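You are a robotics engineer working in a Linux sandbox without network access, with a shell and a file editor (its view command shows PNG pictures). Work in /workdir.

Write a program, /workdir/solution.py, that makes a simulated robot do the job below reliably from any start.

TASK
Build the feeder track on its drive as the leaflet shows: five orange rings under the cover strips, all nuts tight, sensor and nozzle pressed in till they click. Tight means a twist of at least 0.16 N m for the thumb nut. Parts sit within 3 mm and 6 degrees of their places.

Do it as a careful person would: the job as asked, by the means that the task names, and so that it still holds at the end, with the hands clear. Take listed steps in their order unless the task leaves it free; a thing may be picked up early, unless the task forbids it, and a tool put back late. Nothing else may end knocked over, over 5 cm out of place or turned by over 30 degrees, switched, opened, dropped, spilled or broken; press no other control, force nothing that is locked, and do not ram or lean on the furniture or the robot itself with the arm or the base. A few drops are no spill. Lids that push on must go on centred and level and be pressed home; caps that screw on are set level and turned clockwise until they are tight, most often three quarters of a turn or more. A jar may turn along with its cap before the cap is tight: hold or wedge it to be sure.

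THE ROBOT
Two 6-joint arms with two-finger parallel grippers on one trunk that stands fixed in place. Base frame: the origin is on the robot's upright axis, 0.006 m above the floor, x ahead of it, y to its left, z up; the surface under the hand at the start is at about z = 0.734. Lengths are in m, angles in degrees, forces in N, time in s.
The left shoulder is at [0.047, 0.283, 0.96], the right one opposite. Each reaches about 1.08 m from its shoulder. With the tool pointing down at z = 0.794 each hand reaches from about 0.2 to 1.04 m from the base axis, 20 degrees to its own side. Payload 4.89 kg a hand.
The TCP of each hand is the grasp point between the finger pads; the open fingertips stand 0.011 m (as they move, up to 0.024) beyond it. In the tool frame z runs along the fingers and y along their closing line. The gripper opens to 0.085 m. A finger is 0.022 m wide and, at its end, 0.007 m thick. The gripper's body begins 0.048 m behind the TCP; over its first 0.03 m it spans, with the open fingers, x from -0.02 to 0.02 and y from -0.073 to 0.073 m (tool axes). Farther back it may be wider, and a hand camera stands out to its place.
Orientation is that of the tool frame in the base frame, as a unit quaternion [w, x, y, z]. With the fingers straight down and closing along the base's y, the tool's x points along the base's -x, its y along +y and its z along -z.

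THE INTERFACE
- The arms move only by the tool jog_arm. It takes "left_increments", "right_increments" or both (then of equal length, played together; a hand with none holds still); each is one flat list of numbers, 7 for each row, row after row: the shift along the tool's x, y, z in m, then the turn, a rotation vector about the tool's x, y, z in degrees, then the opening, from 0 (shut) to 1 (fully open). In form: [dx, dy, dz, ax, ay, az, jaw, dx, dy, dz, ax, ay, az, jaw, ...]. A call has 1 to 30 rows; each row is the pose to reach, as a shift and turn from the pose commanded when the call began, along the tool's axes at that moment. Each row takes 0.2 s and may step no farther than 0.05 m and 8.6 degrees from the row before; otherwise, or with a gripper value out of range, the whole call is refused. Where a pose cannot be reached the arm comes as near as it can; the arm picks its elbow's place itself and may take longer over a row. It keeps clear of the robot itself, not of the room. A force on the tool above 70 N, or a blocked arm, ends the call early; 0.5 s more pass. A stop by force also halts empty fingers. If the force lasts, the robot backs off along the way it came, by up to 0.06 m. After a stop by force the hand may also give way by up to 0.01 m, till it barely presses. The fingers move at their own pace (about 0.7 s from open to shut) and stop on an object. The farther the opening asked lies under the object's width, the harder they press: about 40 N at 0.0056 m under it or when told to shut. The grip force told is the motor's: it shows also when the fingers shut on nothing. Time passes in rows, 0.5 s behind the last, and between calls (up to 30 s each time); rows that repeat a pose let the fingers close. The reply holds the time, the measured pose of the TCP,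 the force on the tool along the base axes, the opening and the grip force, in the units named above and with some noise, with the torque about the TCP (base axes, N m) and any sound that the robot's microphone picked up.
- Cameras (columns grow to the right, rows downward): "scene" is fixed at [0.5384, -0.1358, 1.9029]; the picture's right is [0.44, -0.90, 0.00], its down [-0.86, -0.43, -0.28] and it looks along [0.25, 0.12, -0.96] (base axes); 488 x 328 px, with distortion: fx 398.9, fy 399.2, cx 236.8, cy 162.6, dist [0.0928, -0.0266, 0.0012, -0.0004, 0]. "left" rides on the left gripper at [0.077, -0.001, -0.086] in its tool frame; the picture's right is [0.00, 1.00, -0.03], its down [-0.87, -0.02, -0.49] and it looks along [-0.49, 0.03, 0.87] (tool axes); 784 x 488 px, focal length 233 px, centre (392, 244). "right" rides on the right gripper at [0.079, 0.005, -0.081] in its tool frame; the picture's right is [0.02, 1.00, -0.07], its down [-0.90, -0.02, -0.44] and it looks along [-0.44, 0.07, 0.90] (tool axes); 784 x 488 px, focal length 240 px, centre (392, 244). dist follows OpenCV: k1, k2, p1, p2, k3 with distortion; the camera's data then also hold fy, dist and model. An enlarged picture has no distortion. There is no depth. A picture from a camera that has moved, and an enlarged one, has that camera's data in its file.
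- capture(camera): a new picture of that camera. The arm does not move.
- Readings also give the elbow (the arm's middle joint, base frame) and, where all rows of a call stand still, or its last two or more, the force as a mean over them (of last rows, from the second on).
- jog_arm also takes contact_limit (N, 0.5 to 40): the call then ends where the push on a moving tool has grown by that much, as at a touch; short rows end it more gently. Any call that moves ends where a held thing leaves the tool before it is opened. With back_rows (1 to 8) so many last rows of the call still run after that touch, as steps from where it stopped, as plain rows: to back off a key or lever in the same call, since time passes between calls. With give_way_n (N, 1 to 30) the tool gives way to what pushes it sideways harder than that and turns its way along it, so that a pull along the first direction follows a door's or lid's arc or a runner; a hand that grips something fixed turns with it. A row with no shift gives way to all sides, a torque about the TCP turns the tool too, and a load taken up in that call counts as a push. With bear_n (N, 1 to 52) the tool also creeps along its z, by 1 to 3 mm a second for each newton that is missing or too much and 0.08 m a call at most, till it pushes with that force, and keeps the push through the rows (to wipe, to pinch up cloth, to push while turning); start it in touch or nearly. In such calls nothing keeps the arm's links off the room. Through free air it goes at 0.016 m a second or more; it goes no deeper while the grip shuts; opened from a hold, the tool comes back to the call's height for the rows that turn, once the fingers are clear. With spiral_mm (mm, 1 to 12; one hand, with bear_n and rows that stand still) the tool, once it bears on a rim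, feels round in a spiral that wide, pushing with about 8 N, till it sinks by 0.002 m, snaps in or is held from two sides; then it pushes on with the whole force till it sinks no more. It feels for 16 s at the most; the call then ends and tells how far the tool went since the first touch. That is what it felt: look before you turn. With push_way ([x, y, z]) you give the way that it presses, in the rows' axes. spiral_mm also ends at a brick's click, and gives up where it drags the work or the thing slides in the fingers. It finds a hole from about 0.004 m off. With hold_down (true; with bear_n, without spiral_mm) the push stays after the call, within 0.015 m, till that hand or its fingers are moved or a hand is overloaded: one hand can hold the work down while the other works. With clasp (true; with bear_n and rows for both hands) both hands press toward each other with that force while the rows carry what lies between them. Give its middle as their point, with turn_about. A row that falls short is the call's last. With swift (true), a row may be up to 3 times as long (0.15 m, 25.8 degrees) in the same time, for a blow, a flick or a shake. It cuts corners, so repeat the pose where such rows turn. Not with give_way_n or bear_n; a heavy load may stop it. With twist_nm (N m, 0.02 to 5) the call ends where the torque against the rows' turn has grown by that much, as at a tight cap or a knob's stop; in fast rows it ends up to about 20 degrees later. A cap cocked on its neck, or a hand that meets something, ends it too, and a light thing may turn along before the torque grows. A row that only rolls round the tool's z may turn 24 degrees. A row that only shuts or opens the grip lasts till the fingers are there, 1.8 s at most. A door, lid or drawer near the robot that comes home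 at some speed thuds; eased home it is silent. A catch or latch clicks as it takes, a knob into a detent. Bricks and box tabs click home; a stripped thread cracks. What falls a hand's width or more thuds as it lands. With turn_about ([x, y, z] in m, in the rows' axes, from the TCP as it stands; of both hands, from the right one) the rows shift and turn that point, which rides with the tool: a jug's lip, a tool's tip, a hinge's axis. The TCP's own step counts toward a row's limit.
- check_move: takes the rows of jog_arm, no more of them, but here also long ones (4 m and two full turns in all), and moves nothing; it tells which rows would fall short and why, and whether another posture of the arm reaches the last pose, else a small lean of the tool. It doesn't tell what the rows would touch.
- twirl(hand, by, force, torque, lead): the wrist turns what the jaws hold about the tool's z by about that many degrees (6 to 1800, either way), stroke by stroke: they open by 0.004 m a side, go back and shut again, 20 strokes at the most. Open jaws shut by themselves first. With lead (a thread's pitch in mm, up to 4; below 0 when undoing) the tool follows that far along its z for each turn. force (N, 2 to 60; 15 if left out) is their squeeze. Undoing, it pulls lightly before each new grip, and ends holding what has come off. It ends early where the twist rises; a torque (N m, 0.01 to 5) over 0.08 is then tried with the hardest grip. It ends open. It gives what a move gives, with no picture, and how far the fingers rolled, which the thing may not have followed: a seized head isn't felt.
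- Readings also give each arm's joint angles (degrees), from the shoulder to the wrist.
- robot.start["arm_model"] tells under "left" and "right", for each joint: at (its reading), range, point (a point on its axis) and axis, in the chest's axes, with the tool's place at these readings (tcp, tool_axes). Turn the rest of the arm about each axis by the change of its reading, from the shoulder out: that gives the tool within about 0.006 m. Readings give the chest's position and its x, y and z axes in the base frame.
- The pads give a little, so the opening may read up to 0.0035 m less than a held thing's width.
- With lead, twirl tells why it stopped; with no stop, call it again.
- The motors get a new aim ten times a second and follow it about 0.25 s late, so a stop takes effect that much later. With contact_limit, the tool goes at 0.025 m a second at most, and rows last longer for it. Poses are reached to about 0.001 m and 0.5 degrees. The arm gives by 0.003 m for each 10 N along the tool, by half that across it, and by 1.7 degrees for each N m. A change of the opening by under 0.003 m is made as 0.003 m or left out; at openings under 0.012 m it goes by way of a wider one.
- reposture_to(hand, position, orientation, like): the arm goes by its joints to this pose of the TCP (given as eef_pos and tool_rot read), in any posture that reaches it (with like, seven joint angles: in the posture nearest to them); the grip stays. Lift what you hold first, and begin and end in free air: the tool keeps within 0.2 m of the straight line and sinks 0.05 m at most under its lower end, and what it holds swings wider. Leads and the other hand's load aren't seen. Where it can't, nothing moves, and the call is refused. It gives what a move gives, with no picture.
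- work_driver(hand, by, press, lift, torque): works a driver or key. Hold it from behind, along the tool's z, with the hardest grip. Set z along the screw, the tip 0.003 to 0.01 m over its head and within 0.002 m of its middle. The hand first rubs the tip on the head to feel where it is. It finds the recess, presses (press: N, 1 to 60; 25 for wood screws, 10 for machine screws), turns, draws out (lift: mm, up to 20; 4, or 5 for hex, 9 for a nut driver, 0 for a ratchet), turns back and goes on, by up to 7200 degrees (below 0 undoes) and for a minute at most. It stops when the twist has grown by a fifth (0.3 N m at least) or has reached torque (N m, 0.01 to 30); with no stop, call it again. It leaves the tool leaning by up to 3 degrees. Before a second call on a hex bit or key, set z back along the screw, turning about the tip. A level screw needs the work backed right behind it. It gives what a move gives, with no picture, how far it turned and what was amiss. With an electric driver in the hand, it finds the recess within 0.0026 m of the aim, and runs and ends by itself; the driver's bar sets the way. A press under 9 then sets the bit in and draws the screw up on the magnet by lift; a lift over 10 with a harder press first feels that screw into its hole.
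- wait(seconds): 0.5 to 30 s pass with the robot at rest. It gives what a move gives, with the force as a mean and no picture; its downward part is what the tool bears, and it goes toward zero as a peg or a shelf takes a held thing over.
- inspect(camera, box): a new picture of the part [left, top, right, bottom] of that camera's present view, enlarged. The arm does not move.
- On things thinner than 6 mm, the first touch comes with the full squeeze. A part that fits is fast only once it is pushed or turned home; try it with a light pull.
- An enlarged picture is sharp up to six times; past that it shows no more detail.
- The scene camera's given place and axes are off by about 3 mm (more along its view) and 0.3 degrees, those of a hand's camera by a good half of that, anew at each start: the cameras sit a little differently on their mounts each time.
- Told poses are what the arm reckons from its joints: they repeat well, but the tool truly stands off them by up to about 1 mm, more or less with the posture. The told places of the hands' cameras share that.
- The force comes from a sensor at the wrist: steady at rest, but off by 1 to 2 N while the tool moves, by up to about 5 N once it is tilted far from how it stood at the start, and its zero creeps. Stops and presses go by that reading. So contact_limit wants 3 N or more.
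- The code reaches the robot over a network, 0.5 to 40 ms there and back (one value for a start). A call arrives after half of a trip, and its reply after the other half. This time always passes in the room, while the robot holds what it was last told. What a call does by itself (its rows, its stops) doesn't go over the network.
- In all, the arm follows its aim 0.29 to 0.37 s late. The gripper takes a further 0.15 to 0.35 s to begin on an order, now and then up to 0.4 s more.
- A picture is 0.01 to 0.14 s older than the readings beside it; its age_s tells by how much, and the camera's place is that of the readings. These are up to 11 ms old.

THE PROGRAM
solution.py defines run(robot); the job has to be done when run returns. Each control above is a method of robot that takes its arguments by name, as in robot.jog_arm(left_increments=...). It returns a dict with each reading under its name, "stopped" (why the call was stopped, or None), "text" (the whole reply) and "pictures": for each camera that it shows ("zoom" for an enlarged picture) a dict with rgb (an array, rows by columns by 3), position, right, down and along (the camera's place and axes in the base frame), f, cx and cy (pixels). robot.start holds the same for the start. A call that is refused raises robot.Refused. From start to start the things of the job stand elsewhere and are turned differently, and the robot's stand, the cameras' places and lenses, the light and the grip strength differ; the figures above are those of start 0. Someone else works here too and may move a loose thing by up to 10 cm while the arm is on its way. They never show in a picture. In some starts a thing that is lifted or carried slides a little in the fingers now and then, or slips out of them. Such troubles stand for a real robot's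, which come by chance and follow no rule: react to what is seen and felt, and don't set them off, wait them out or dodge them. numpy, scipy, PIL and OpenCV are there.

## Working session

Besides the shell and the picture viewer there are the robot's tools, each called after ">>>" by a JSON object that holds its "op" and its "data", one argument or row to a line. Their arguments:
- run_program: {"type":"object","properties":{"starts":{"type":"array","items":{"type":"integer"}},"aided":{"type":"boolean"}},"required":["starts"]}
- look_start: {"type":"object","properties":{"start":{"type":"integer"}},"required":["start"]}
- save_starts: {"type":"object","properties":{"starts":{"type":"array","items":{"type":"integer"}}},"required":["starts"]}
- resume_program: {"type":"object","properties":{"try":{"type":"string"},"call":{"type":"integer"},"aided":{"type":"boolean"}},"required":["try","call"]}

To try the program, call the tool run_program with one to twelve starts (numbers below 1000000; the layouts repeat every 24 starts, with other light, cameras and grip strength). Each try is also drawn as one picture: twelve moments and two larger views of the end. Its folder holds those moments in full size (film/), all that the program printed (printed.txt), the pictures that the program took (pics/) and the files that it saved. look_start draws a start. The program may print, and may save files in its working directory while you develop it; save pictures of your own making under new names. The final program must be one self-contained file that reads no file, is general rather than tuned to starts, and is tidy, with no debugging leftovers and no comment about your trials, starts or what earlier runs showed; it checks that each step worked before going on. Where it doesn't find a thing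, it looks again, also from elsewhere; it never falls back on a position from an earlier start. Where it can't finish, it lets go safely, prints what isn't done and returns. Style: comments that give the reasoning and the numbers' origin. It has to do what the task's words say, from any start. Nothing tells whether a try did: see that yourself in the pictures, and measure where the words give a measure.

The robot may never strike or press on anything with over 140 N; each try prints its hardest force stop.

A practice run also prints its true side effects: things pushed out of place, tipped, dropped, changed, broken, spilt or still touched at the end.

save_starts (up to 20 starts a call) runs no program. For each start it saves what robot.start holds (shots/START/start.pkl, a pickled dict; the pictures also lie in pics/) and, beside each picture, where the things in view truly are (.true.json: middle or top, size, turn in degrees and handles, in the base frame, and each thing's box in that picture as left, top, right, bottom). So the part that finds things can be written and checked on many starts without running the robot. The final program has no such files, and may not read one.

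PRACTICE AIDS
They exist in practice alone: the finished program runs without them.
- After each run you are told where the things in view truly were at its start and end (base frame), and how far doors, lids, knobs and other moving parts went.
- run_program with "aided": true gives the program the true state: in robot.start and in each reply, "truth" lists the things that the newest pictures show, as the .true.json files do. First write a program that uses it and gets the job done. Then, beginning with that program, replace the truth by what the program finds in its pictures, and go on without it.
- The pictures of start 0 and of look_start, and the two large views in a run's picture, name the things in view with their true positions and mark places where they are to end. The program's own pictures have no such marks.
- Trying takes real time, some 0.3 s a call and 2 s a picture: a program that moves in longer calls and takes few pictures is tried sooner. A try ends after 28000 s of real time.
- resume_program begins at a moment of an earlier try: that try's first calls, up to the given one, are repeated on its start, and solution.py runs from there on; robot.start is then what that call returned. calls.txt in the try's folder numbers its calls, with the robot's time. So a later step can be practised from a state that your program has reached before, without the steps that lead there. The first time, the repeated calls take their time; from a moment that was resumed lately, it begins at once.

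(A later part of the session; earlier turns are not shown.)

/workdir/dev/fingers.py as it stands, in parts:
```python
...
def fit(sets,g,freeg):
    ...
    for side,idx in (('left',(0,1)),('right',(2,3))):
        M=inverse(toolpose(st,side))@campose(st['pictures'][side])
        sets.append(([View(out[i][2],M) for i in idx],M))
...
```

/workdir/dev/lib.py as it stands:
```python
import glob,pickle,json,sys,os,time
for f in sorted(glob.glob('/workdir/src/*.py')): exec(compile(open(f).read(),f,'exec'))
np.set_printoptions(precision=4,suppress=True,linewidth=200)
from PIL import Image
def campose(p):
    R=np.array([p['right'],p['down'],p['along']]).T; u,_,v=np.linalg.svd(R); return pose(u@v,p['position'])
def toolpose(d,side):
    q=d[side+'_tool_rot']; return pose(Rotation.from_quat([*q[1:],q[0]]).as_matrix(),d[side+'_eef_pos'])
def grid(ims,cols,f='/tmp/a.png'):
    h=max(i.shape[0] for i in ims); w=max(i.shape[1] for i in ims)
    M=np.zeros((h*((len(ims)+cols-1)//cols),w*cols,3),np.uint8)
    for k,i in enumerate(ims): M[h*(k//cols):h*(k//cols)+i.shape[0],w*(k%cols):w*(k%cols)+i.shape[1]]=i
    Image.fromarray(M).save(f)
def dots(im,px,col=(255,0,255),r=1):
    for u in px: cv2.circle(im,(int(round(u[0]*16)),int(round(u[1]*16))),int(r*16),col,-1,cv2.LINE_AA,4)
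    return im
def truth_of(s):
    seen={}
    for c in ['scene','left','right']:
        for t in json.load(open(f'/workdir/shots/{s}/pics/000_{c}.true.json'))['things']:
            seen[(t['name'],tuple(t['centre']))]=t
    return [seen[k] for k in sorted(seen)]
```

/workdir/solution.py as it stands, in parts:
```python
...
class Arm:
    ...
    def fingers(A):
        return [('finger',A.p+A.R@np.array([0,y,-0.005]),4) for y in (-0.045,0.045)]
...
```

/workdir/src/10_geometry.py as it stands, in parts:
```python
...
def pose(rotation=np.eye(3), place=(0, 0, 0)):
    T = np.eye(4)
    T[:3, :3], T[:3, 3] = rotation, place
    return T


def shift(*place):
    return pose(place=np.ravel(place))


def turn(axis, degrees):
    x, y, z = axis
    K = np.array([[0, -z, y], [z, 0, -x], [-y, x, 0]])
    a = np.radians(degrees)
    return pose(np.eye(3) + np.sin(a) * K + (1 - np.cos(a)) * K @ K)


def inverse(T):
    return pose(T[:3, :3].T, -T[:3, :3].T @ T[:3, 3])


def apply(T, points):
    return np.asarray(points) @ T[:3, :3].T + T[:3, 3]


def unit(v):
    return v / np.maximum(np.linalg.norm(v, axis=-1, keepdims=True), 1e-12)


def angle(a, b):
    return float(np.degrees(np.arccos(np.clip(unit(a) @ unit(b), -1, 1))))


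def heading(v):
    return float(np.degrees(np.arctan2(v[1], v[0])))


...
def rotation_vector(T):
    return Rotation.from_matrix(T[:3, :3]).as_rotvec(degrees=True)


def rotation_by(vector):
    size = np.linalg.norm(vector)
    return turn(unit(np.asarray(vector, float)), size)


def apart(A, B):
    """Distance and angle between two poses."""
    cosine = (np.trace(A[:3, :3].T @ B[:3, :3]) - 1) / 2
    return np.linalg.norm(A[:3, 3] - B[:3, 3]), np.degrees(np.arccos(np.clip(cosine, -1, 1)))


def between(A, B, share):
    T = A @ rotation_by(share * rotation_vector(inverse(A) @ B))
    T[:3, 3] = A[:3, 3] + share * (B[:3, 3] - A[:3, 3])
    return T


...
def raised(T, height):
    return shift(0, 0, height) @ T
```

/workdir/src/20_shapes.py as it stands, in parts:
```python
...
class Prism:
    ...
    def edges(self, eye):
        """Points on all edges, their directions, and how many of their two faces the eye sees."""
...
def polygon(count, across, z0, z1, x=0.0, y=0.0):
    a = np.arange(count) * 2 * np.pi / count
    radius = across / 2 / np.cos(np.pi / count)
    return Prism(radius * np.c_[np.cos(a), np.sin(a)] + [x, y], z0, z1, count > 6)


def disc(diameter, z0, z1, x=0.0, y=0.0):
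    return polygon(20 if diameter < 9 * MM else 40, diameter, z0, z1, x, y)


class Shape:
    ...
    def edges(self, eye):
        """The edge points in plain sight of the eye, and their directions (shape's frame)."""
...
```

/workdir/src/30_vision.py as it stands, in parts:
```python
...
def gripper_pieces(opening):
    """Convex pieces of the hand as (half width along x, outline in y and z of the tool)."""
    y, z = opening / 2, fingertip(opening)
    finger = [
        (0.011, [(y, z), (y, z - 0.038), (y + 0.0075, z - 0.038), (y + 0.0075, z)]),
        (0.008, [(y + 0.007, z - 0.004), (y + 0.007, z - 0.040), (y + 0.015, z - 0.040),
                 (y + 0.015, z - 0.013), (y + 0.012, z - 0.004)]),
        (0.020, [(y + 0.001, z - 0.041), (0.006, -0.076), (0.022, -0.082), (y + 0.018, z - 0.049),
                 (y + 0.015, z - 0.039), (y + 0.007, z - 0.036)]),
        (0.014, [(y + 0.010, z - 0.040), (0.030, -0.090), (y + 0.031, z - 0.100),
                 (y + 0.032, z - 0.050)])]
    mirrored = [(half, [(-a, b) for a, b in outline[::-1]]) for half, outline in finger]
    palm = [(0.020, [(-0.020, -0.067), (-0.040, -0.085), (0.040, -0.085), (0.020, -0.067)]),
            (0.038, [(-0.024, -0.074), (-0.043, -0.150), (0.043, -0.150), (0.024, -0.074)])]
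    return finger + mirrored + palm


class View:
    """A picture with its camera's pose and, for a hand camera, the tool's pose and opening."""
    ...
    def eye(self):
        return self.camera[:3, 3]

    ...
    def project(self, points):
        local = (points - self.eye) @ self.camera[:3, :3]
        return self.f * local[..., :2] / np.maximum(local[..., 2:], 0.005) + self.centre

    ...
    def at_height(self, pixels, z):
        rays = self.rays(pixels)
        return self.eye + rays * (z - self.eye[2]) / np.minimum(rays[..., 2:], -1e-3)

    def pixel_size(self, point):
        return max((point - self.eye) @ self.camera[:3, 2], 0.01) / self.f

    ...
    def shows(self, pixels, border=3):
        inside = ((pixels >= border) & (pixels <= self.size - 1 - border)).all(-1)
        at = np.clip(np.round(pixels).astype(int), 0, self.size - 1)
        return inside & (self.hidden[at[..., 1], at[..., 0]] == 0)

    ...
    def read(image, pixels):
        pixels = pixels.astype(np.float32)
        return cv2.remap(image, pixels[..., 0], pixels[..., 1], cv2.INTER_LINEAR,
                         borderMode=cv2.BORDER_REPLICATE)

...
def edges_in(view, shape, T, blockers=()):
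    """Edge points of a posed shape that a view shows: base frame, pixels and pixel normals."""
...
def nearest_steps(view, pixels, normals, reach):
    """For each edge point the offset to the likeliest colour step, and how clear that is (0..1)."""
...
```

View /tmp/a.png

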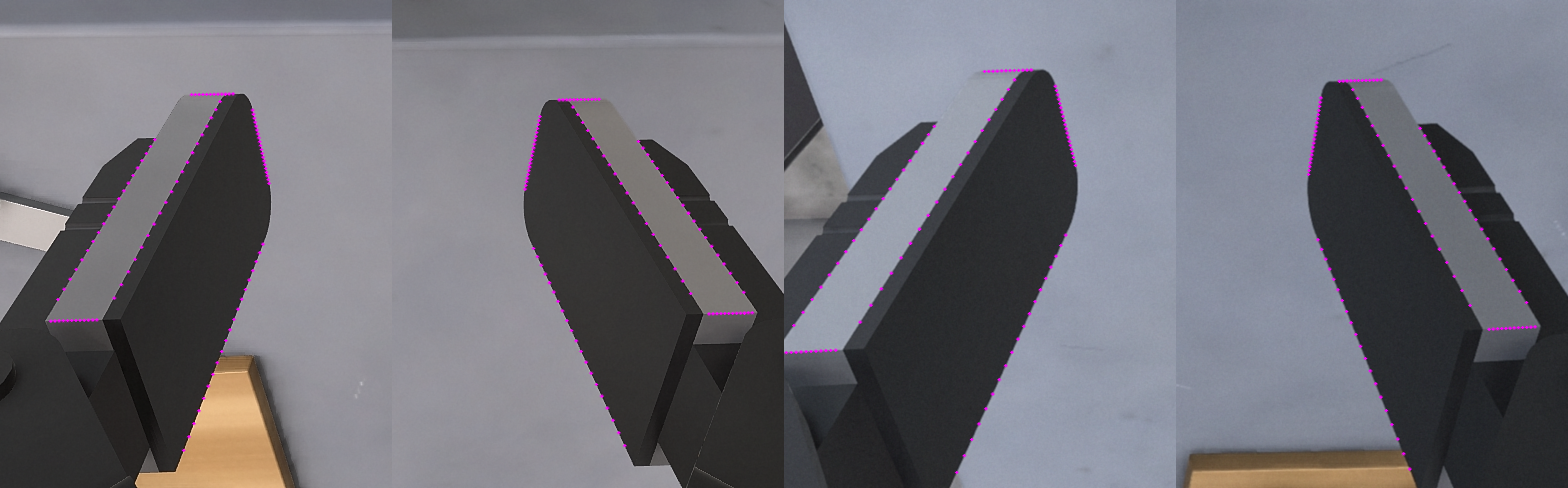

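```bash
cd /workdir; cat > dev/dims.py <<'EOF'
__name__='x'
exec(open('/workdir/dev/fingers.py').read())
def mm(f):
    return f
def sym4(x,y): return [(a*x,b*y) for a in (-1,1) for b in (-1,1)]
MODELS={
 'bed':(dict(L=230,W=59,H=8,hx=52,hy=23,d=6,sx=92,s=12),lambda g:Shape([box(g['L'],g['W'],0,g['H'])],[disc(g['d'],0,g['H'],x,y) for x,y in sym4(g['hx'],g['hy'])]+[box(g['s'],g['s'],0,g['H'],k*g['sx']) for k in(-1,1)])),
 'rail':(dict(L=216,W=13,H=9,hx=52,hy=0,d=6),lambda g:Shape([box(g['L'],g['W'],0,g['H'])],[disc(g['d'],0,g['H'],k*g['hx'],g['hy']) for k in(-1,1)])),
 'strip':(dict(L=160,W=17,H=2,hx=52,hy=1,d=6,tl=30,tw=3,ty=7,th=18),lambda g:Shape([box(g['L'],g['W'],0,g['H']),box(g['tl'],g['tw'],g['H'],g['th'],0,g['ty'])],[disc(g['d'],0,g['H'],k*g['hx'],g['hy']) for k in(-1,1)])),
 'drive':(dict(L=160,W=58,H=10,hx=52,hy=23,d=5,h=33),lambda g:Shape([box(g['L'],g['W'],-g['H'],0)]+[disc(g['d'],0,g['h'],x,y) for x,y in sym4(g['hx'],g['hy'])])),
 'nut':(dict(D=22,z0=7,z1=16.4,Dt=20.6,H=17,c=11,d=5),lambda g:Shape([disc(g['D'],g['z0'],g['z1']),disc(g['Dt'],g['z1']-0.002,g['H']),disc(g['c'],0,g['z0'])],[disc(g['d'],0,g['H'])])),
 'ring':(dict(D=32,h=4.5,D2=30,H=7,d=23),lambda g:Shape([disc(g['D'],0,g['h']),disc(g['D2'],g['h'],g['H'])],[disc(g['d'],0,g['H'])])),
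 'stop':(dict(L=20,W=32,p=11,ph=7,H=30,d=12.5),lambda g:Shape([box(g['L'],g['W'],g['ph'],g['H']),box(g['p'],g['p'],0,g['ph'])],[disc(g['d'],0.015,g['H'])])),
 'air':(dict(L=20,W=32,p=11,ph=7,H=30,d=8.5),lambda g:Shape([box(g['L'],g['W'],g['ph'],g['H']),box(g['p'],g['p'],0,g['ph'])],[disc(g['d'],0.015,g['H'])])),
 'sensor':(dict(d=12,a=15,hexa=17,b=19,D=14,c=38,e=9.1,H=43),lambda g:Shape([disc(g['d'],0,g['a']),polygon(6,g['hexa'],g['a'],g['b']),disc(g['D'],g['b'],g['c']),disc(g['e'],g['c'],g['H'])])),
 'nozzle':(dict(d=8,a=14,hexa=15.6,b=22,D=14,c=36,e=12,H=39),lambda g:Shape([disc(g['d'],0,g['a']),polygon(6,g['hexa'],g['a'],g['b']),disc(g['D'],g['b'],g['c']),disc(g['e'],g['c'],g['H'])])),
}
def fitdims(kind,views,T,S,fixed=(),reaches=(3,2,2,1.5,1,1,0.7,0.7,0.5,0.5,0.4,0.4),drift=0.3,g=None):
    g0,make=MODELS[kind]; g0=g or g0; keys=list(g0); nv=len(views)
    x=np.zeros(6+len(keys)+3*nv)
    def build(x): return make({k:(g0[k]+x[6+i])*MM*S for i,k in enumerate(keys)})
    def place(x,j): return shift((x[:3]+x[-3*nv:][3*j:3*j+3])*MM)@T@rotation_by(x[3:6])
    for it,reach in enumerate(reaches):
        pw=np.r_[[0.01]*6,[1e6 if (k in fixed or it<2) else 0.3 for k in keys],[1/drift**2]*(3*nv)]
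        H=np.diag(pw);B=-pw*x;rms=[]
        sh=build(x); shs=[build(x+1e-4*np.eye(len(x))[6+i]) for i in range(len(keys))]
        for j,v in enumerate(views):
            P=place(x,j); eye=apply(inverse(P),v.eye); p,d=sh.edges(eye)
            u=v.project(apply(P,p)); n=unit((v.project(apply(P,p+1e-5*d))-u)[:,::-1]*[1,-1])
            ps=v.pixel_size(P[:3,3]); rp=max(reach*MM/ps,1.5)
            o,w=nearest_steps(v,u,n,rp); w=w/(1+(o/(0.5*rp))**2)**2*v.shows(u)
            J=np.zeros((len(u),len(x)))
            for i in range(len(x)):
                if 6<=i<6+len(keys):
                    p2=shs[i-6].edges(eye)[0]
                    if len(p2)!=len(p): continue
                    J[:,i]=((v.project(apply(P,p2))-u)*n).sum(1)/1e-4
                else: J[:,i]=((v.project(apply(place(x+1e-4*np.eye(len(x))[i],j),p))-u)*n).sum(1)/1e-4
            k=(ps/(0.3*MM))**2
            H+=k*J.T@(J*w[:,None]);B+=k*J.T@(o*w); rms.append(np.sqrt((w*o*o).sum()/(w.sum()+1e-9))*ps/MM)
        x+=np.linalg.solve(H,B)
    P=shift(x[:3]*MM)@T@rotation_by(x[3:6])
    print(kind,{k:round(float(g0[k]+x[6+i]),2) for i,k in enumerate(keys)},'\n  origin',P[:3,3],'mid',apply(P,build(x).middle),'yaw %.2f tilt %.2f'%(heading(P[:,0]),angle(P[:3,2],Z)),'rms',np.round(rms,2),'\n  drift',np.round(x[-3*nv:].reshape(-1,3),2).tolist())
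    return [dots(v.rgb.copy(),edges_in(v,build(x),place(x,j))[1]) for j,v in enumerate(views)]
def load(path,g=np.array([1.5,6.5,37.5,5.0,42.65,11])*MM):
    st,out=pickle.load(open(path,'rb')); V={}
    for side in ('left','right'):
        M=inverse(toolpose(st,side))@campose(st['pictures'][side])
        x=fit([([View(o[2],M) for o in out if o[:2]==('finger',side)],M)],g,[])[0][0]
        C=shift(x[:3]*MM)@rotation_by(x[3:])
        for n,s,p in out:
            if s==side: V.setdefault(n,[]).append(View(p,campose(p)@C,campose(p)@inverse(M),0.085))
    return V
EOF
cat > /tmp/t.py <<'EOF'
exec(open('/workdir/dev/dims.py').read())
V=load('/workdir/runs/005_start0/geo0.pkl'); S=0.926
def at(x,y,z,yaw): return shift(x,y,z)@turn(Z,yaw)
ims={}
ims['bed']=fitdims('bed',V['bed'],at(0.96,0.258,0.748,-88),S)
ims['rail']=fitdims('rail',V['rail'],at(0.886,0.256,0.748,-88),S)
ims['strip']=fitdims('strip',V['strip'],at(0.789,0.252,0.748,92),S)
ims['strip2']=fitdims('strip',V['strip2'],at(0.649,0.276,0.734,67),S,fixed=['hx'])
ims['nut']=fitdims('nut',V['nut'],at(0.685,0.121,0.734,0),S)
ims['ring']=fitdims('ring',V['ring'],at(0.825,-0.362,0.748,0),S)
ims['stop']=fitdims('stop',V['stop'],at(0.771,-0.056,0.734,13),S,fixed=['H'])
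ims['air']=fitdims('air',V['air'],at(0.925,-0.053,0.734,100),S)
ims['sensor']=fitdims('sensor',V['sensor'],at(0.79,-0.458,0.741,-179)@turn(X,94)@shift(0,0,-0.02),S)
ims['nozzle']=fitdims('nozzle',V['nozzle'],at(0.628,-0.247,0.741,-134)@turn(X,93)@shift(0,0,-0.018),S)
v=V['drive'][1]; print(v.at_height([[150,136],[592,138],[577,273],[188,272]],0.80),v.at_height([[150,136],[592,138],[577,273],[188,272]],0.81))
v=V['drive'][2]; print(v.at_height([[452,66],[535,143]],0.80),v.at_height([[452,66],[535,143]],0.81))
v=V['rail'][2]; im=v.rgb.copy(); im[v.hidden>0,0]+=60
grid([ims['bed'][0],im,ims['strip'][3],ims['sensor'][0]],2)
EOF
python3 /tmp/t.py
```

```text
bed {'L': 229.3, 'W': 58.99, 'H': 7.74, 'hx': 49.89, 'hy': 23.08, 'd': 5.7, 'sx': 93.8, 's': 12.62} 
  origin [0.9596 0.2582 0.7492] mid [0.9596 0.2582 0.7528] yaw -88.12 tilt 0.04 rms [0.08 0.09 0.14 0.1  0.08] 
  drift [[0.37, -0.07, -0.01], [0.05, 0.03, 0.02], [-0.13, 0.0, -0.19], [-0.14, -0.08, 0.09], [-0.15, 0.11, 0.1]]
rail {'L': 215.21, 'W': 12.76, 'H': 8.68, 'hx': 49.91, 'hy': -0.02, 'd': 5.69} 
  origin [0.8857 0.2557 0.7493] mid [0.8857 0.2557 0.7533] yaw -88.11 tilt 0.38 rms [0.07 0.06 0.09 0.09 0.11 0.07] 
  drift [[0.46, -0.04, 0.01], [0.27, 0.05, -0.16], [-0.11, -0.14, -0.12], [-0.11, 0.04, 0.06], [-0.47, 0.01, 0.11], [-0.03, 0.08, 0.1]]
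strip {'L': 159.1, 'W': 16.78, 'H': 2.71, 'hx': 49.82, 'hy': 2.05, 'd': 6.01, 'tl': 27.77, 'tw': 2.27, 'ty': 7.05, 'th': 17.38} 
  origin [0.7892 0.2526 0.7495] mid [0.7892 0.2526 0.7575] yaw 91.89 tilt 0.16 rms [0.07 0.07 0.1  0.09] 
  drift [[0.28, 0.06, -0.07], [-0.13, -0.03, -0.06], [0.0, -0.06, -0.02], [-0.15, 0.02, 0.15]]
strip {'L': 159.02, 'W': 16.78, 'H': 0.03, 'hx': 52.0, 'hy': 1.84, 'd': 5.57, 'tl': 27.4, 'tw': 2.7, 'ty': 7.16, 'th': 14.93} 
  origin [0.6495 0.2757 0.7371] mid [0.6495 0.2757 0.744 ] yaw 67.46 tilt 0.72 rms [0.06 0.06] 
  drift [[-0.08, 0.05, 0.04], [0.08, -0.05, -0.04]]
nut {'D': 21.65, 'z0': 5.99, 'z1': 16.48, 'Dt': 21.59, 'H': 16.47, 'c': 11.71, 'd': 5.63} 
  origin [0.6856 0.121  0.7344] mid [0.6855 0.1211 0.742 ] yaw 0.00 tilt 1.13 rms [0.09 0.08 0.1  0.08] 
  drift [[-0.26, -0.1, 0.27], [-0.0, 0.08, -0.02], [0.35, -0.05, -0.12], [-0.08, 0.06, -0.13]]
ring {'D': 31.9, 'h': 3.71, 'D2': 29.42, 'H': 6.01, 'd': 22.78} 
  origin [ 0.825  -0.3617  0.7496] mid [ 0.825  -0.3617  0.7524] yaw 0.00 tilt 0.09 rms [0.07 0.03 0.09 0.08] 
  drift [[-0.07, 0.16, -0.03], [0.28, -0.14, 0.0], [-0.05, -0.1, -0.08], [-0.17, 0.08, 0.11]]
stop {'L': 19.76, 'W': 31.56, 'p': 10.26, 'ph': 8.45, 'H': 30.0, 'd': 12.24} 
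  origin [ 0.7713 -0.0561  0.734 ] mid [ 0.7712 -0.0562  0.7479] yaw 12.98 tilt 0.34 rms [0.06 0.08 0.08] 
  drift [[-0.01, 0.02, 0.03], [0.14, 0.02, -0.12], [-0.13, -0.04, 0.1]]
air {'L': 19.74, 'W': 31.59, 'p': 11.79, 'ph': 7.93, 'H': 29.35, 'd': 8.17} 
  origin [ 0.9253 -0.0535  0.7344] mid [ 0.9253 -0.0536  0.748 ] yaw 100.40 tilt 0.35 rms [0.08 0.07 0.06] 
  drift [[0.09, -0.03, 0.05], [-0.09, -0.03, -0.12], [-0.01, 0.06, 0.07]]
sensor {'d': 11.7, 'a': 13.74, 'hexa': 16.06, 'b': 18.7, 'D': 13.64, 'c': 37.55, 'e': 8.94, 'H': 42.21} 
  origin [ 0.7903 -0.4774  0.7429] mid [ 0.7899 -0.458   0.7416] yaw -179.03 tilt 93.87 rms [0.09 0.07 0.08 0.07] 
  drift [[-0.04, 0.2, 0.0], [0.3, 0.02, 0.08], [-0.02, -0.07, -0.1], [-0.24, -0.14, 0.01]]
nozzle {'d': 7.85, 'a': 13.31, 'hexa': 15.27, 'b': 21.41, 'D': 13.7, 'c': 35.22, 'e': 11.99, 'H': 37.93} 
  origin [ 0.6399 -0.2594  0.7423] mid [ 0.6273 -0.2472  0.7412] yaw -134.03 tilt 93.52 rms [0.07 0.06 0.1  0.08] 
  drift [[0.03, 0.01, 0.01], [0.13, 0.18, 0.12], [0.02, -0.05, -0.16], [-0.17, -0.13, 0.03]]
[[ 0.8068 -0.0572  0.8   ]
 [ 0.8081  0.1018  0.8   ]
 [ 0.86    0.1026  0.8   ]
 [ 0.8575 -0.0581  0.8   ]] [[ 0.8061 -0.0515  0.81  ]
 [ 0.8073  0.0989  0.81  ]
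 [ 0.8564  0.0996  0.81  ]
 [ 0.854  -0.0525  0.81  ]]
[[0.8075 0.1011 0.8   ]
 [0.8563 0.1009 0.8   ]] [[0.8062 0.1039 0.81  ]
 [0.8524 0.1036 0.81  ]]
```

View /tmp/a.png

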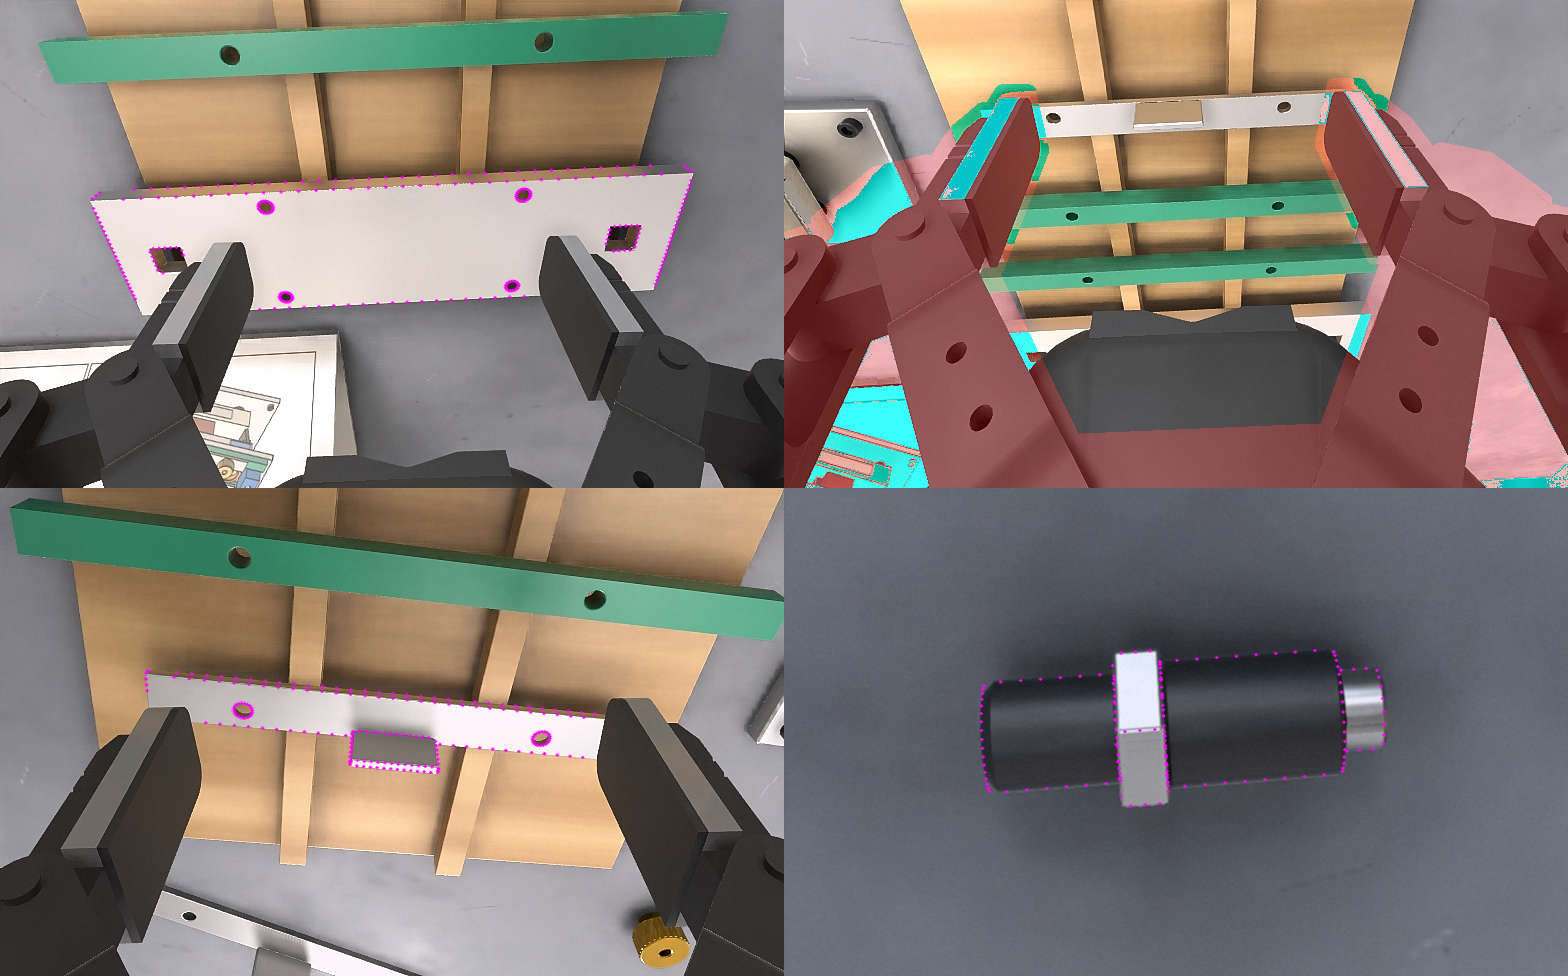

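```bash
cd /workdir; python3 - <<'EOF'
import re
s=open('src/30_vision.py').read()
a=s.index("        (0.020, [(y + 0.001"); b=s.index("    return finger + mirrored")
s=s[:a]+'''        (0.0195, [(y + 0.002, z - 0.043), (0.006, -0.076), (0.020, -0.083), (y + 0.015, z - 0.053),
                  (y + 0.013, z - 0.045), (y + 0.007, z - 0.042)]),
        (0.014, [(y + 0.008, z - 0.044), (0.030, -0.090), (y + 0.031, z - 0.100),
                 (y + 0.031, z - 0.054), (y + 0.026, z - 0.051)])]
    mirrored = [(half, [(-a, b) for a, b in outline[::-1]]) for half, outline in finger]
    palm = [(0.018, [(-0.020, -0.048), (-0.040, -0.075), (0.040, -0.075), (0.020, -0.048)]),
            (0.035, [(-0.020, -0.061), (-0.043, -0.150), (0.043, -0.150), (0.020, -0.061)])]
'''+s[b:]
open('src/30_vision.py','w').write(s)
EOF
cat >> src/30_vision.py <<'EOF'


def settle_edges(edges_of, views, x, sigmas, reaches):
    """Gauss-Newton on the distances between model edges and colour steps, searching ever nearer.

    edges_of(view, x) gives pixels, normals and the pixels' change along the normals with x.
    x starts from and is held to its given value by sigmas."""
    start, prior = x.copy(), 1 / np.square(sigmas)
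    for reach in reaches:
        matrix, right = np.diag(prior), prior * (start - x)
        for view in views:
            pixels, normals, slopes, pixel = edges_of(view, x)
            if len(pixels) < 3:
                continue
            span = max(reach * MM / pixel, 1.5)
            offsets, weights = nearest_steps(view, pixels, normals, span)
            # Neighbouring points share their errors, so each counts as good to 0.4 mm only.
            weights = weights / (1 + (2 * offsets / span) ** 2) ** 2 / (1 + (0.4 * MM / pixel) ** 2)
            matrix += slopes.T @ (slopes * weights[:, None])
            right += slopes.T @ (offsets * weights)
        x = x + np.linalg.solve(matrix, right)
    return x, np.linalg.inv(matrix)


def pad_edges():
    """Edges of the open pads (22 x 37.5 mm: 1.5 mm of rubber on 5 mm of metal), tool frame."""
    points, directions = [], []
    y, z = 42.65, 11.0
    lines = [((11, y + 1.5, z - 35), (11, y + 1.5, z - 6)),
             ((11, y + 6.5, z - 35), (11, y + 6.5, z - 12)),
             ((11, y + 2, z - 37.5), (11, y + 6, z - 37.5)),
             ((-6, y, z), (6, y, z)),
             ((-11, y, z - 35), (-11, y, z - 6))]
    for (a, b), side in itertools.product(lines, (-1, 1)):
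        line = np.linspace(a, b, 20) * [MM, side * MM, MM]
        points.append(line)
        directions.append(np.tile(unit(line[-1] - line[0]), (20, 1)))
    return np.vstack(points), np.vstack(directions)


def true_mount(pictures, told):
    """A hand camera is told up to 4 mm off; its own fingers in the pictures show where it sits."""
    points, directions = pad_edges()

    def mount(x):
        return told @ shift(x[:3] * MM) @ rotation_by(x[3:])

    def edges_of(view, x):
        def seen(x, points):
            view.camera = mount(x)
            return view.project(points)
        pixels = seen(x, points)
        normals = unit((seen(x, points + 1e-5 * directions) - pixels)[:, ::-1] * [1, -1])
        slopes = [((seen(x + d, points) - pixels) * normals).sum(1) / 1e-3 for d in 1e-3 * np.eye(6)]
        return pixels, normals, np.transpose(slopes), 0.11 / view.f

    x, _ = settle_edges(edges_of, [View(p, told) for p in pictures], np.zeros(6),
                        [2, 2, 3, 0.2, 0.2, 0.2], (4, 3, 3, 2, 2, 1, 1, 0.6, 0.4, 0.3, 0.3))
    return mount(x)
EOF
cat > src/40_arm.py <<'EOF'


# ----------------------------------------------------------------------------------------------
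# The arms
# ----------------------------------------------------------------------------------------------

# Link sizes, from robot.start["arm_model"] turned back to zero readings. The left arm is the
# mirror image of the right one.
ARM_BASE = np.array([0.06, -0.42, 0.96])
UPPER_ARM, FOREARM, WRIST_ASIDE, WRIST_AHEAD, HAND_LENGTH = 0.425, 0.392, 0.134, 0.100, 0.242
MIRROR = np.diag([1.0, -1, 1, 1])
POINTING_DOWN = pose(np.diag([-1.0, 1, -1]))


class Posture:
    """The elbow-up posture of an arm for a tool pose."""

    def __init__(self, side, T):
        flip = MIRROR if side == "left" else np.eye(4)
        T = flip @ T @ flip
        wrist = T[:3, 3] - HAND_LENGTH * T[:3, 2] - ARM_BASE
        radius = max(np.hypot(*wrist[:2]), WRIST_ASIDE + 0.01)
        base = turn(Z, heading(wrist) - np.degrees(np.arcsin(WRIST_ASIDE / radius)))[:3, :3]
        R = base.T @ T[:3, :3]
        self.bend = np.degrees(np.arccos(np.clip(R[1, 2], -1, 1)))
        self.roll = np.degrees(np.arctan2(R[1, 0], R[1, 1]))
        nod = np.arctan2(-R[0, 2], -R[2, 2])
        end = base.T @ wrist - WRIST_AHEAD * np.array([np.cos(nod), 0, -np.sin(nod)])
        self.stretch = np.hypot(end[0], end[2])
        cosine = (self.stretch ** 2 - UPPER_ARM ** 2 - FOREARM ** 2) / (2 * UPPER_ARM * FOREARM)
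        elbow = np.arccos(np.clip(cosine, -1, 1))
        self.elbow = np.degrees(elbow)
        lean = np.arctan2(end[0], end[2]) - np.arctan2(FOREARM * np.sin(elbow),
                                                       UPPER_ARM + FOREARM * np.cos(elbow))
        joints = [UPPER_ARM * np.array([np.sin(lean), 0, np.cos(lean)]), end * [1, 0, 1], end]
        self.joints = apply(flip, ARM_BASE + np.vstack([joints @ base.T, wrist]))
        self.outward = flip[:3, :3] @ base[:, 0]

    def feasible(self, least_elbow=12):
        return least_elbow <= self.elbow < 150 and 25 < self.bend < 155 and abs(self.roll) < 171


def camera_pose(picture):
    u, _, vt = np.linalg.svd(np.transpose([picture[k] for k in ("right", "down", "along")]))
    return pose(u @ vt, picture["position"])
EOF
cat > dev/hand0.py <<'EOF'
class Hand0:
    def __init__(s,robot,side):
        s.robot,s.side=robot,side; s.note(robot.start); s.aim=s.pose.copy(); s.jaw=0.085
        s.told=inverse(s.pose)@camera_pose(robot.start['pictures'][side])
    def note(s,r):
        w,x,y,z=r[s.side+'_tool_rot']; s.pose=pose(Rotation.from_quat([x,y,z,w]).as_matrix(),r[s.side+'_eef_pos']); s.r=r
    def play(s,poses,**kw):
        for k in range(0,len(poses),30):
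            rows=[]
            for T in poses[k:k+30]:
                D=inverse(s.aim)@T; rows+=[*D[:3,3],*rotation_vector(D),s.jaw/0.085]
            s.note(s.robot.jog_arm(**{s.side+'_increments':[float(v) for v in rows]},**kw)); s.aim=T
        return s.r
    def go(s,T,step=0.04,**kw):
        d,a=apart(s.aim,T); n=int(max(d/step,a/8))+1
        return s.play([between(s.aim,T,(i+1)/n) for i in range(n)],**kw)
    def zoom(s,local,z):
        pic=s.robot.start['pictures'][s.side]; p=apply(inverse(s.told),local); c=pic['f']*p[:2]/p[2]+[392,244]
        w,h=784/z,488/z
        l=min(max(c[0]-w/2,0),784-w); t=min(max(c[1]-h/2,0),488-h)
        return s.robot.inspect(camera=s.side,box=[int(l),int(t),int(l+w),int(t+h)])['pictures']['zoom']
EOF
cat src/*.py dev/hand0.py > solution.py; cat >> solution.py <<'EOF'
def run(robot):
    np.set_printoptions(precision=2,suppress=True,linewidth=200)
    R=Hand0(robot,'right')
    def rep(t):
        r=R.r; P=Posture('right',R.pose)
        print(t,'t',r['time'],'err',(R.pose[:3,3]-R.aim[:3,3])/MM,rotation_vector(R.pose@inverse(R.aim)),'z %.4f'%R.pose[2,3],'F',r['right_contact_force'],'w',r['right_grip_width'],r['right_finger_force'],r['stopped'],'q',np.array(r['right_joint angles'])[[3,5,6]],np.array([P.elbow,P.bend,P.roll]),{k:v for k,v in r.items() if not k.startswith(('left','right','chest','text','time','pictures','stopped'))})
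    T=shift(0.70,-0.5,0.80)@turn(Z,40)@POINTING_DOWN
    R.go(T);rep('go'); R.note(robot.wait(seconds=0.5));rep('wait');R.note(robot.wait(seconds=1));rep('wait')
    for d in ([.2,0,0],[.2,0,0],[-.2,0,0],[-.2,0,0],[0,.2,0],[0,.2,0],[0,-.2,0],[0,-.2,0],[0,0,-10],[0,0,-5],[0,0,0]):
        R.go(shift(np.array(d)*MM)@R.aim,step=0.004);rep(d)
    R.jaw=0.03;R.go(R.aim);rep('jaw')
    R.jaw=0.0;R.go(R.aim);rep('jaw')
    for step,lim in ((0.005,3),(0.001,3),(0.001,6)):
        R.go(raised(T,-0.035));
        R.go(raised(R.aim,-0.015),step=step,contact_limit=lim);rep('touch');print(R.r['text'][:300])
        R.aim=R.pose.copy(); R.note(robot.wait(seconds=0.5));rep('wait')
        R.go(raised(R.aim,-0.002));rep('press2')
        R.go(raised(R.aim,0.012));rep('up'); R.note(robot.wait(seconds=0.5));R.aim=R.pose.copy()
    R.play([R.aim]*8,bear_n=20);rep('bear');R.aim=R.pose.copy(); R.note(robot.wait(seconds=0.5));rep('wait')
    R.go(raised(R.aim,0.02));rep('up');R.aim=R.pose.copy()
    R.go(raised(R.aim,0.08))
    for x in (0.9,0.94,0.95,0.955,0.96,0.963):
        R.go(shift(x,-0.3,0.85)@POINTING_DOWN);rep(x); R.go(raised(R.aim,-0.01),step=0.002);rep('down')
    R.go(shift(0.9,-0.3,0.9)@turn(X,20)@turn(Y,-30)@turn(Z,-120)@POINTING_DOWN);rep('tilt');R.note(robot.wait(seconds=0.5));rep('wait')
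EOF
```

```text
(no output)
```

>>> {"op": "run_program", "data": {
  "starts": [0],
  "aided": true
}}

```text
start 0: the program ran to its end; ended at 66 s after 52 calls; force stops 0; side effects: none; picture: runs/006_start0/film.png
truly, at the start (base frame, m): track bed middle [0.96, 0.258, 0.752], turned -88.0 degrees; guide rail middle [0.886, 0.256, 0.753], turned -88.0 degrees; cover strip middle [0.789, 0.252, 0.757], turned -88.0 degrees; guide rail middle [0.838, 0.254, 0.753], turned -88.0 degrees; cover strip middle [0.649, 0.276, 0.742], turned -113.0 degrees; stop block middle [0.771, -0.056, 0.747], turned 13.0 degrees; air block middle [0.925, -0.053, 0.747], turned 100.0 degrees; trial ring middle [0.837, -0.163, 0.752], turned -94.0 degrees; trial ring middle [0.834, -0.212, 0.752], turned -94.0 degrees; trial ring middle [0.831, -0.262, 0.752], turned -94.0 degrees; trial ring middle [0.828, -0.312, 0.752], turned -94.0 degrees; trial ring middle [0.825, -0.362, 0.752], turned -94.0 degrees; queue sensor middle [0.79, -0.458, 0.741], turned -179.0 degrees; blast nozzle middle [0.628, -0.247, 0.741], turned -134.0 degrees; thumb nut middle [0.685, 0.121, 0.741], turned -43.0 degrees; thumb nut middle [0.63, -0.17, 0.741], turned 157.0 degrees
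truly, at the end (base frame, m): track bed middle [0.96, 0.258, 0.752], turned -88.0 degrees; guide rail middle [0.886, 0.256, 0.753], turned -88.0 degrees; cover strip middle [0.789, 0.252, 0.757], turned -88.0 degrees; guide rail middle [0.838, 0.254, 0.753], turned -88.0 degrees; cover strip middle [0.649, 0.276, 0.742], turned -113.0 degrees; stop block middle [0.771, -0.056, 0.747], turned 13.0 degrees; air block middle [0.925, -0.053, 0.747], turned 100.0 degrees; trial ring middle [0.837, -0.163, 0.752], turned -94.0 degrees; trial ring middle [0.834, -0.212, 0.752], turned -94.0 degrees; trial ring middle [0.831, -0.262, 0.752], turned -94.0 degrees; trial ring middle [0.828, -0.312, 0.752], turned -94.0 degrees; trial ring middle [0.825, -0.362, 0.752], turned -94.0 degrees; queue sensor middle [0.79, -0.458, 0.741], turned -179.0 degrees; blast nozzle middle [0.628, -0.247, 0.741], turned -134.0 degrees; thumb nut middle [0.685, 0.121, 0.741], turned -43.0 degrees; thumb nut middle [0.63, -0.17, 0.741], turned 157.0 degrees
 0.016], 'yaw': 157.0, 'tilt': 0, 'foot_top_z': [0.734, 0.749]}]}
wait t 66.5 err [-0.2 -0.1  0.9] [0.12 0.01 0.08] z 0.9009 F [1.0, -0.1, -0.2] w 0.0 32.3 None q [ 79.7  69.1 124. ] [ 79.79  69.1  123.99] {'truth': [{'name': 'track bed', 'centre': [0.96, 0.258, 0.752], 'size': [0.213, 0.055, 0.007], 'yaw': -88.0, 'tilt': 0, 'foot_top_z': [0.748, 0.756]}, {'name': 'guide rail', 'centre': [0.886, 0.256, 0.753], 'size': [0.2, 0.012, 0.008], 'yaw': -88.0, 'tilt': 0, 'foot_top_z': [0.748, 0.757]}, {'name': 'cover strip', 'centre': [0.789, 0.252, 0.757], 'size': [0.148, 0.016, 0.017], 'yaw': -88.0, 'tilt': 0, 'foot_top_z': [0.748, 0.765]}, {'name': 'guide rail', 'centre': [0.838, 0.254, 0.753], 'size': [0.2, 0.012, 0.008], 'yaw': -88.0, 'tilt':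 0, 'foot_top_z': [0.748, 0.757]}, {'name': 'cover strip', 'centre': [0.649, 0.276, 0.742], 'size': [0.148, 0.016, 0.017], 'yaw': -113.0, 'tilt': 0, 'foot_top_z': [0.734, 0.75]}, {'name': 'stop block', 'centre': [0.771, -0.056, 0.747], 'size': [0.019, 0.03, 0.028], 'yaw': 13.0, 'tilt': 0, 'foot_top_z': [0.734, 0.761]}, {'name': 'air block', 'centre': [0.925, -0.053, 0.747], 'size': [0.019, 0.03, 0.028], 'yaw': 100.0, 'tilt': 0, 'foot_top_z': [0.734, 0.761]}, {'name': 'trial ring', 'centre': [0.837, -0.163, 0.752], 'size': [0.03, 0.029, 0.006], 'yaw': -94.0, 'tilt': 0, 'foot_top_z': [0.748, 0.755]}, {'name': 'trial ring', 'centre': [0.834, -0.212, 0.752], 'size': [0.03, 0.029, 0.006], 'yaw': -94.0, 'tilt': 0, 'foot_top_z': [0.748, 0.755]}, {'name': 'trial ring', 'centre': [0.831, -0.262, 0.752], 'size': [0.03, 0.029, 0.006], 'yaw': -94.0, 'tilt': 0, 'foot_top_z': [0.748, 0.755]}, {'name': 'trial ring', 'centre': [0.828, -0.312, 0.752], 'size': [0.03, 0.029, 0.006], 'yaw': -94.0, 'tilt': 0, 'foot_top_z': [0.748, 0.755]}, {'name': 'trial ring', 'centre': [0.825, -0.362, 0.752], 'size': [0.03, 0.029, 0.006], 'yaw': -94.0, 'tilt': 0, 'foot_top_z': [0.748, 0.755]}, {'name': 'queue sensor', 'centre': [0.79, -0.458, 0.741], 'size': [0.018, 0.015, 0.04], 'yaw': -179.0, 'tilt': 94, 'foot_top_z': [0.732, 0.75]}, {'name': 'blast nozzle', 'centre': [0.628, -0.247, 0.741], 'size': [0.017, 0.014, 0.036], 'yaw': -134.0, 'tilt': 93, 'foot_top_z': [0.733, 0.749]}, {'name': 'thumb nut', 'centre': [0.685, 0.121, 0.741], 'size': [0.02, 0.02, 0.016], 'yaw': -43.0, 'tilt': 0, 'foot_top_z': [0.734, 0.749]}, {'name': 'thumb nut', 'centre': [0.63, -0.17, 0.741], 'size': [0.02, 0.02, 0.016], 'yaw': 157.0, 'tilt': 0, 'foot_top_z': [0.734, 0.749]}]}
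```

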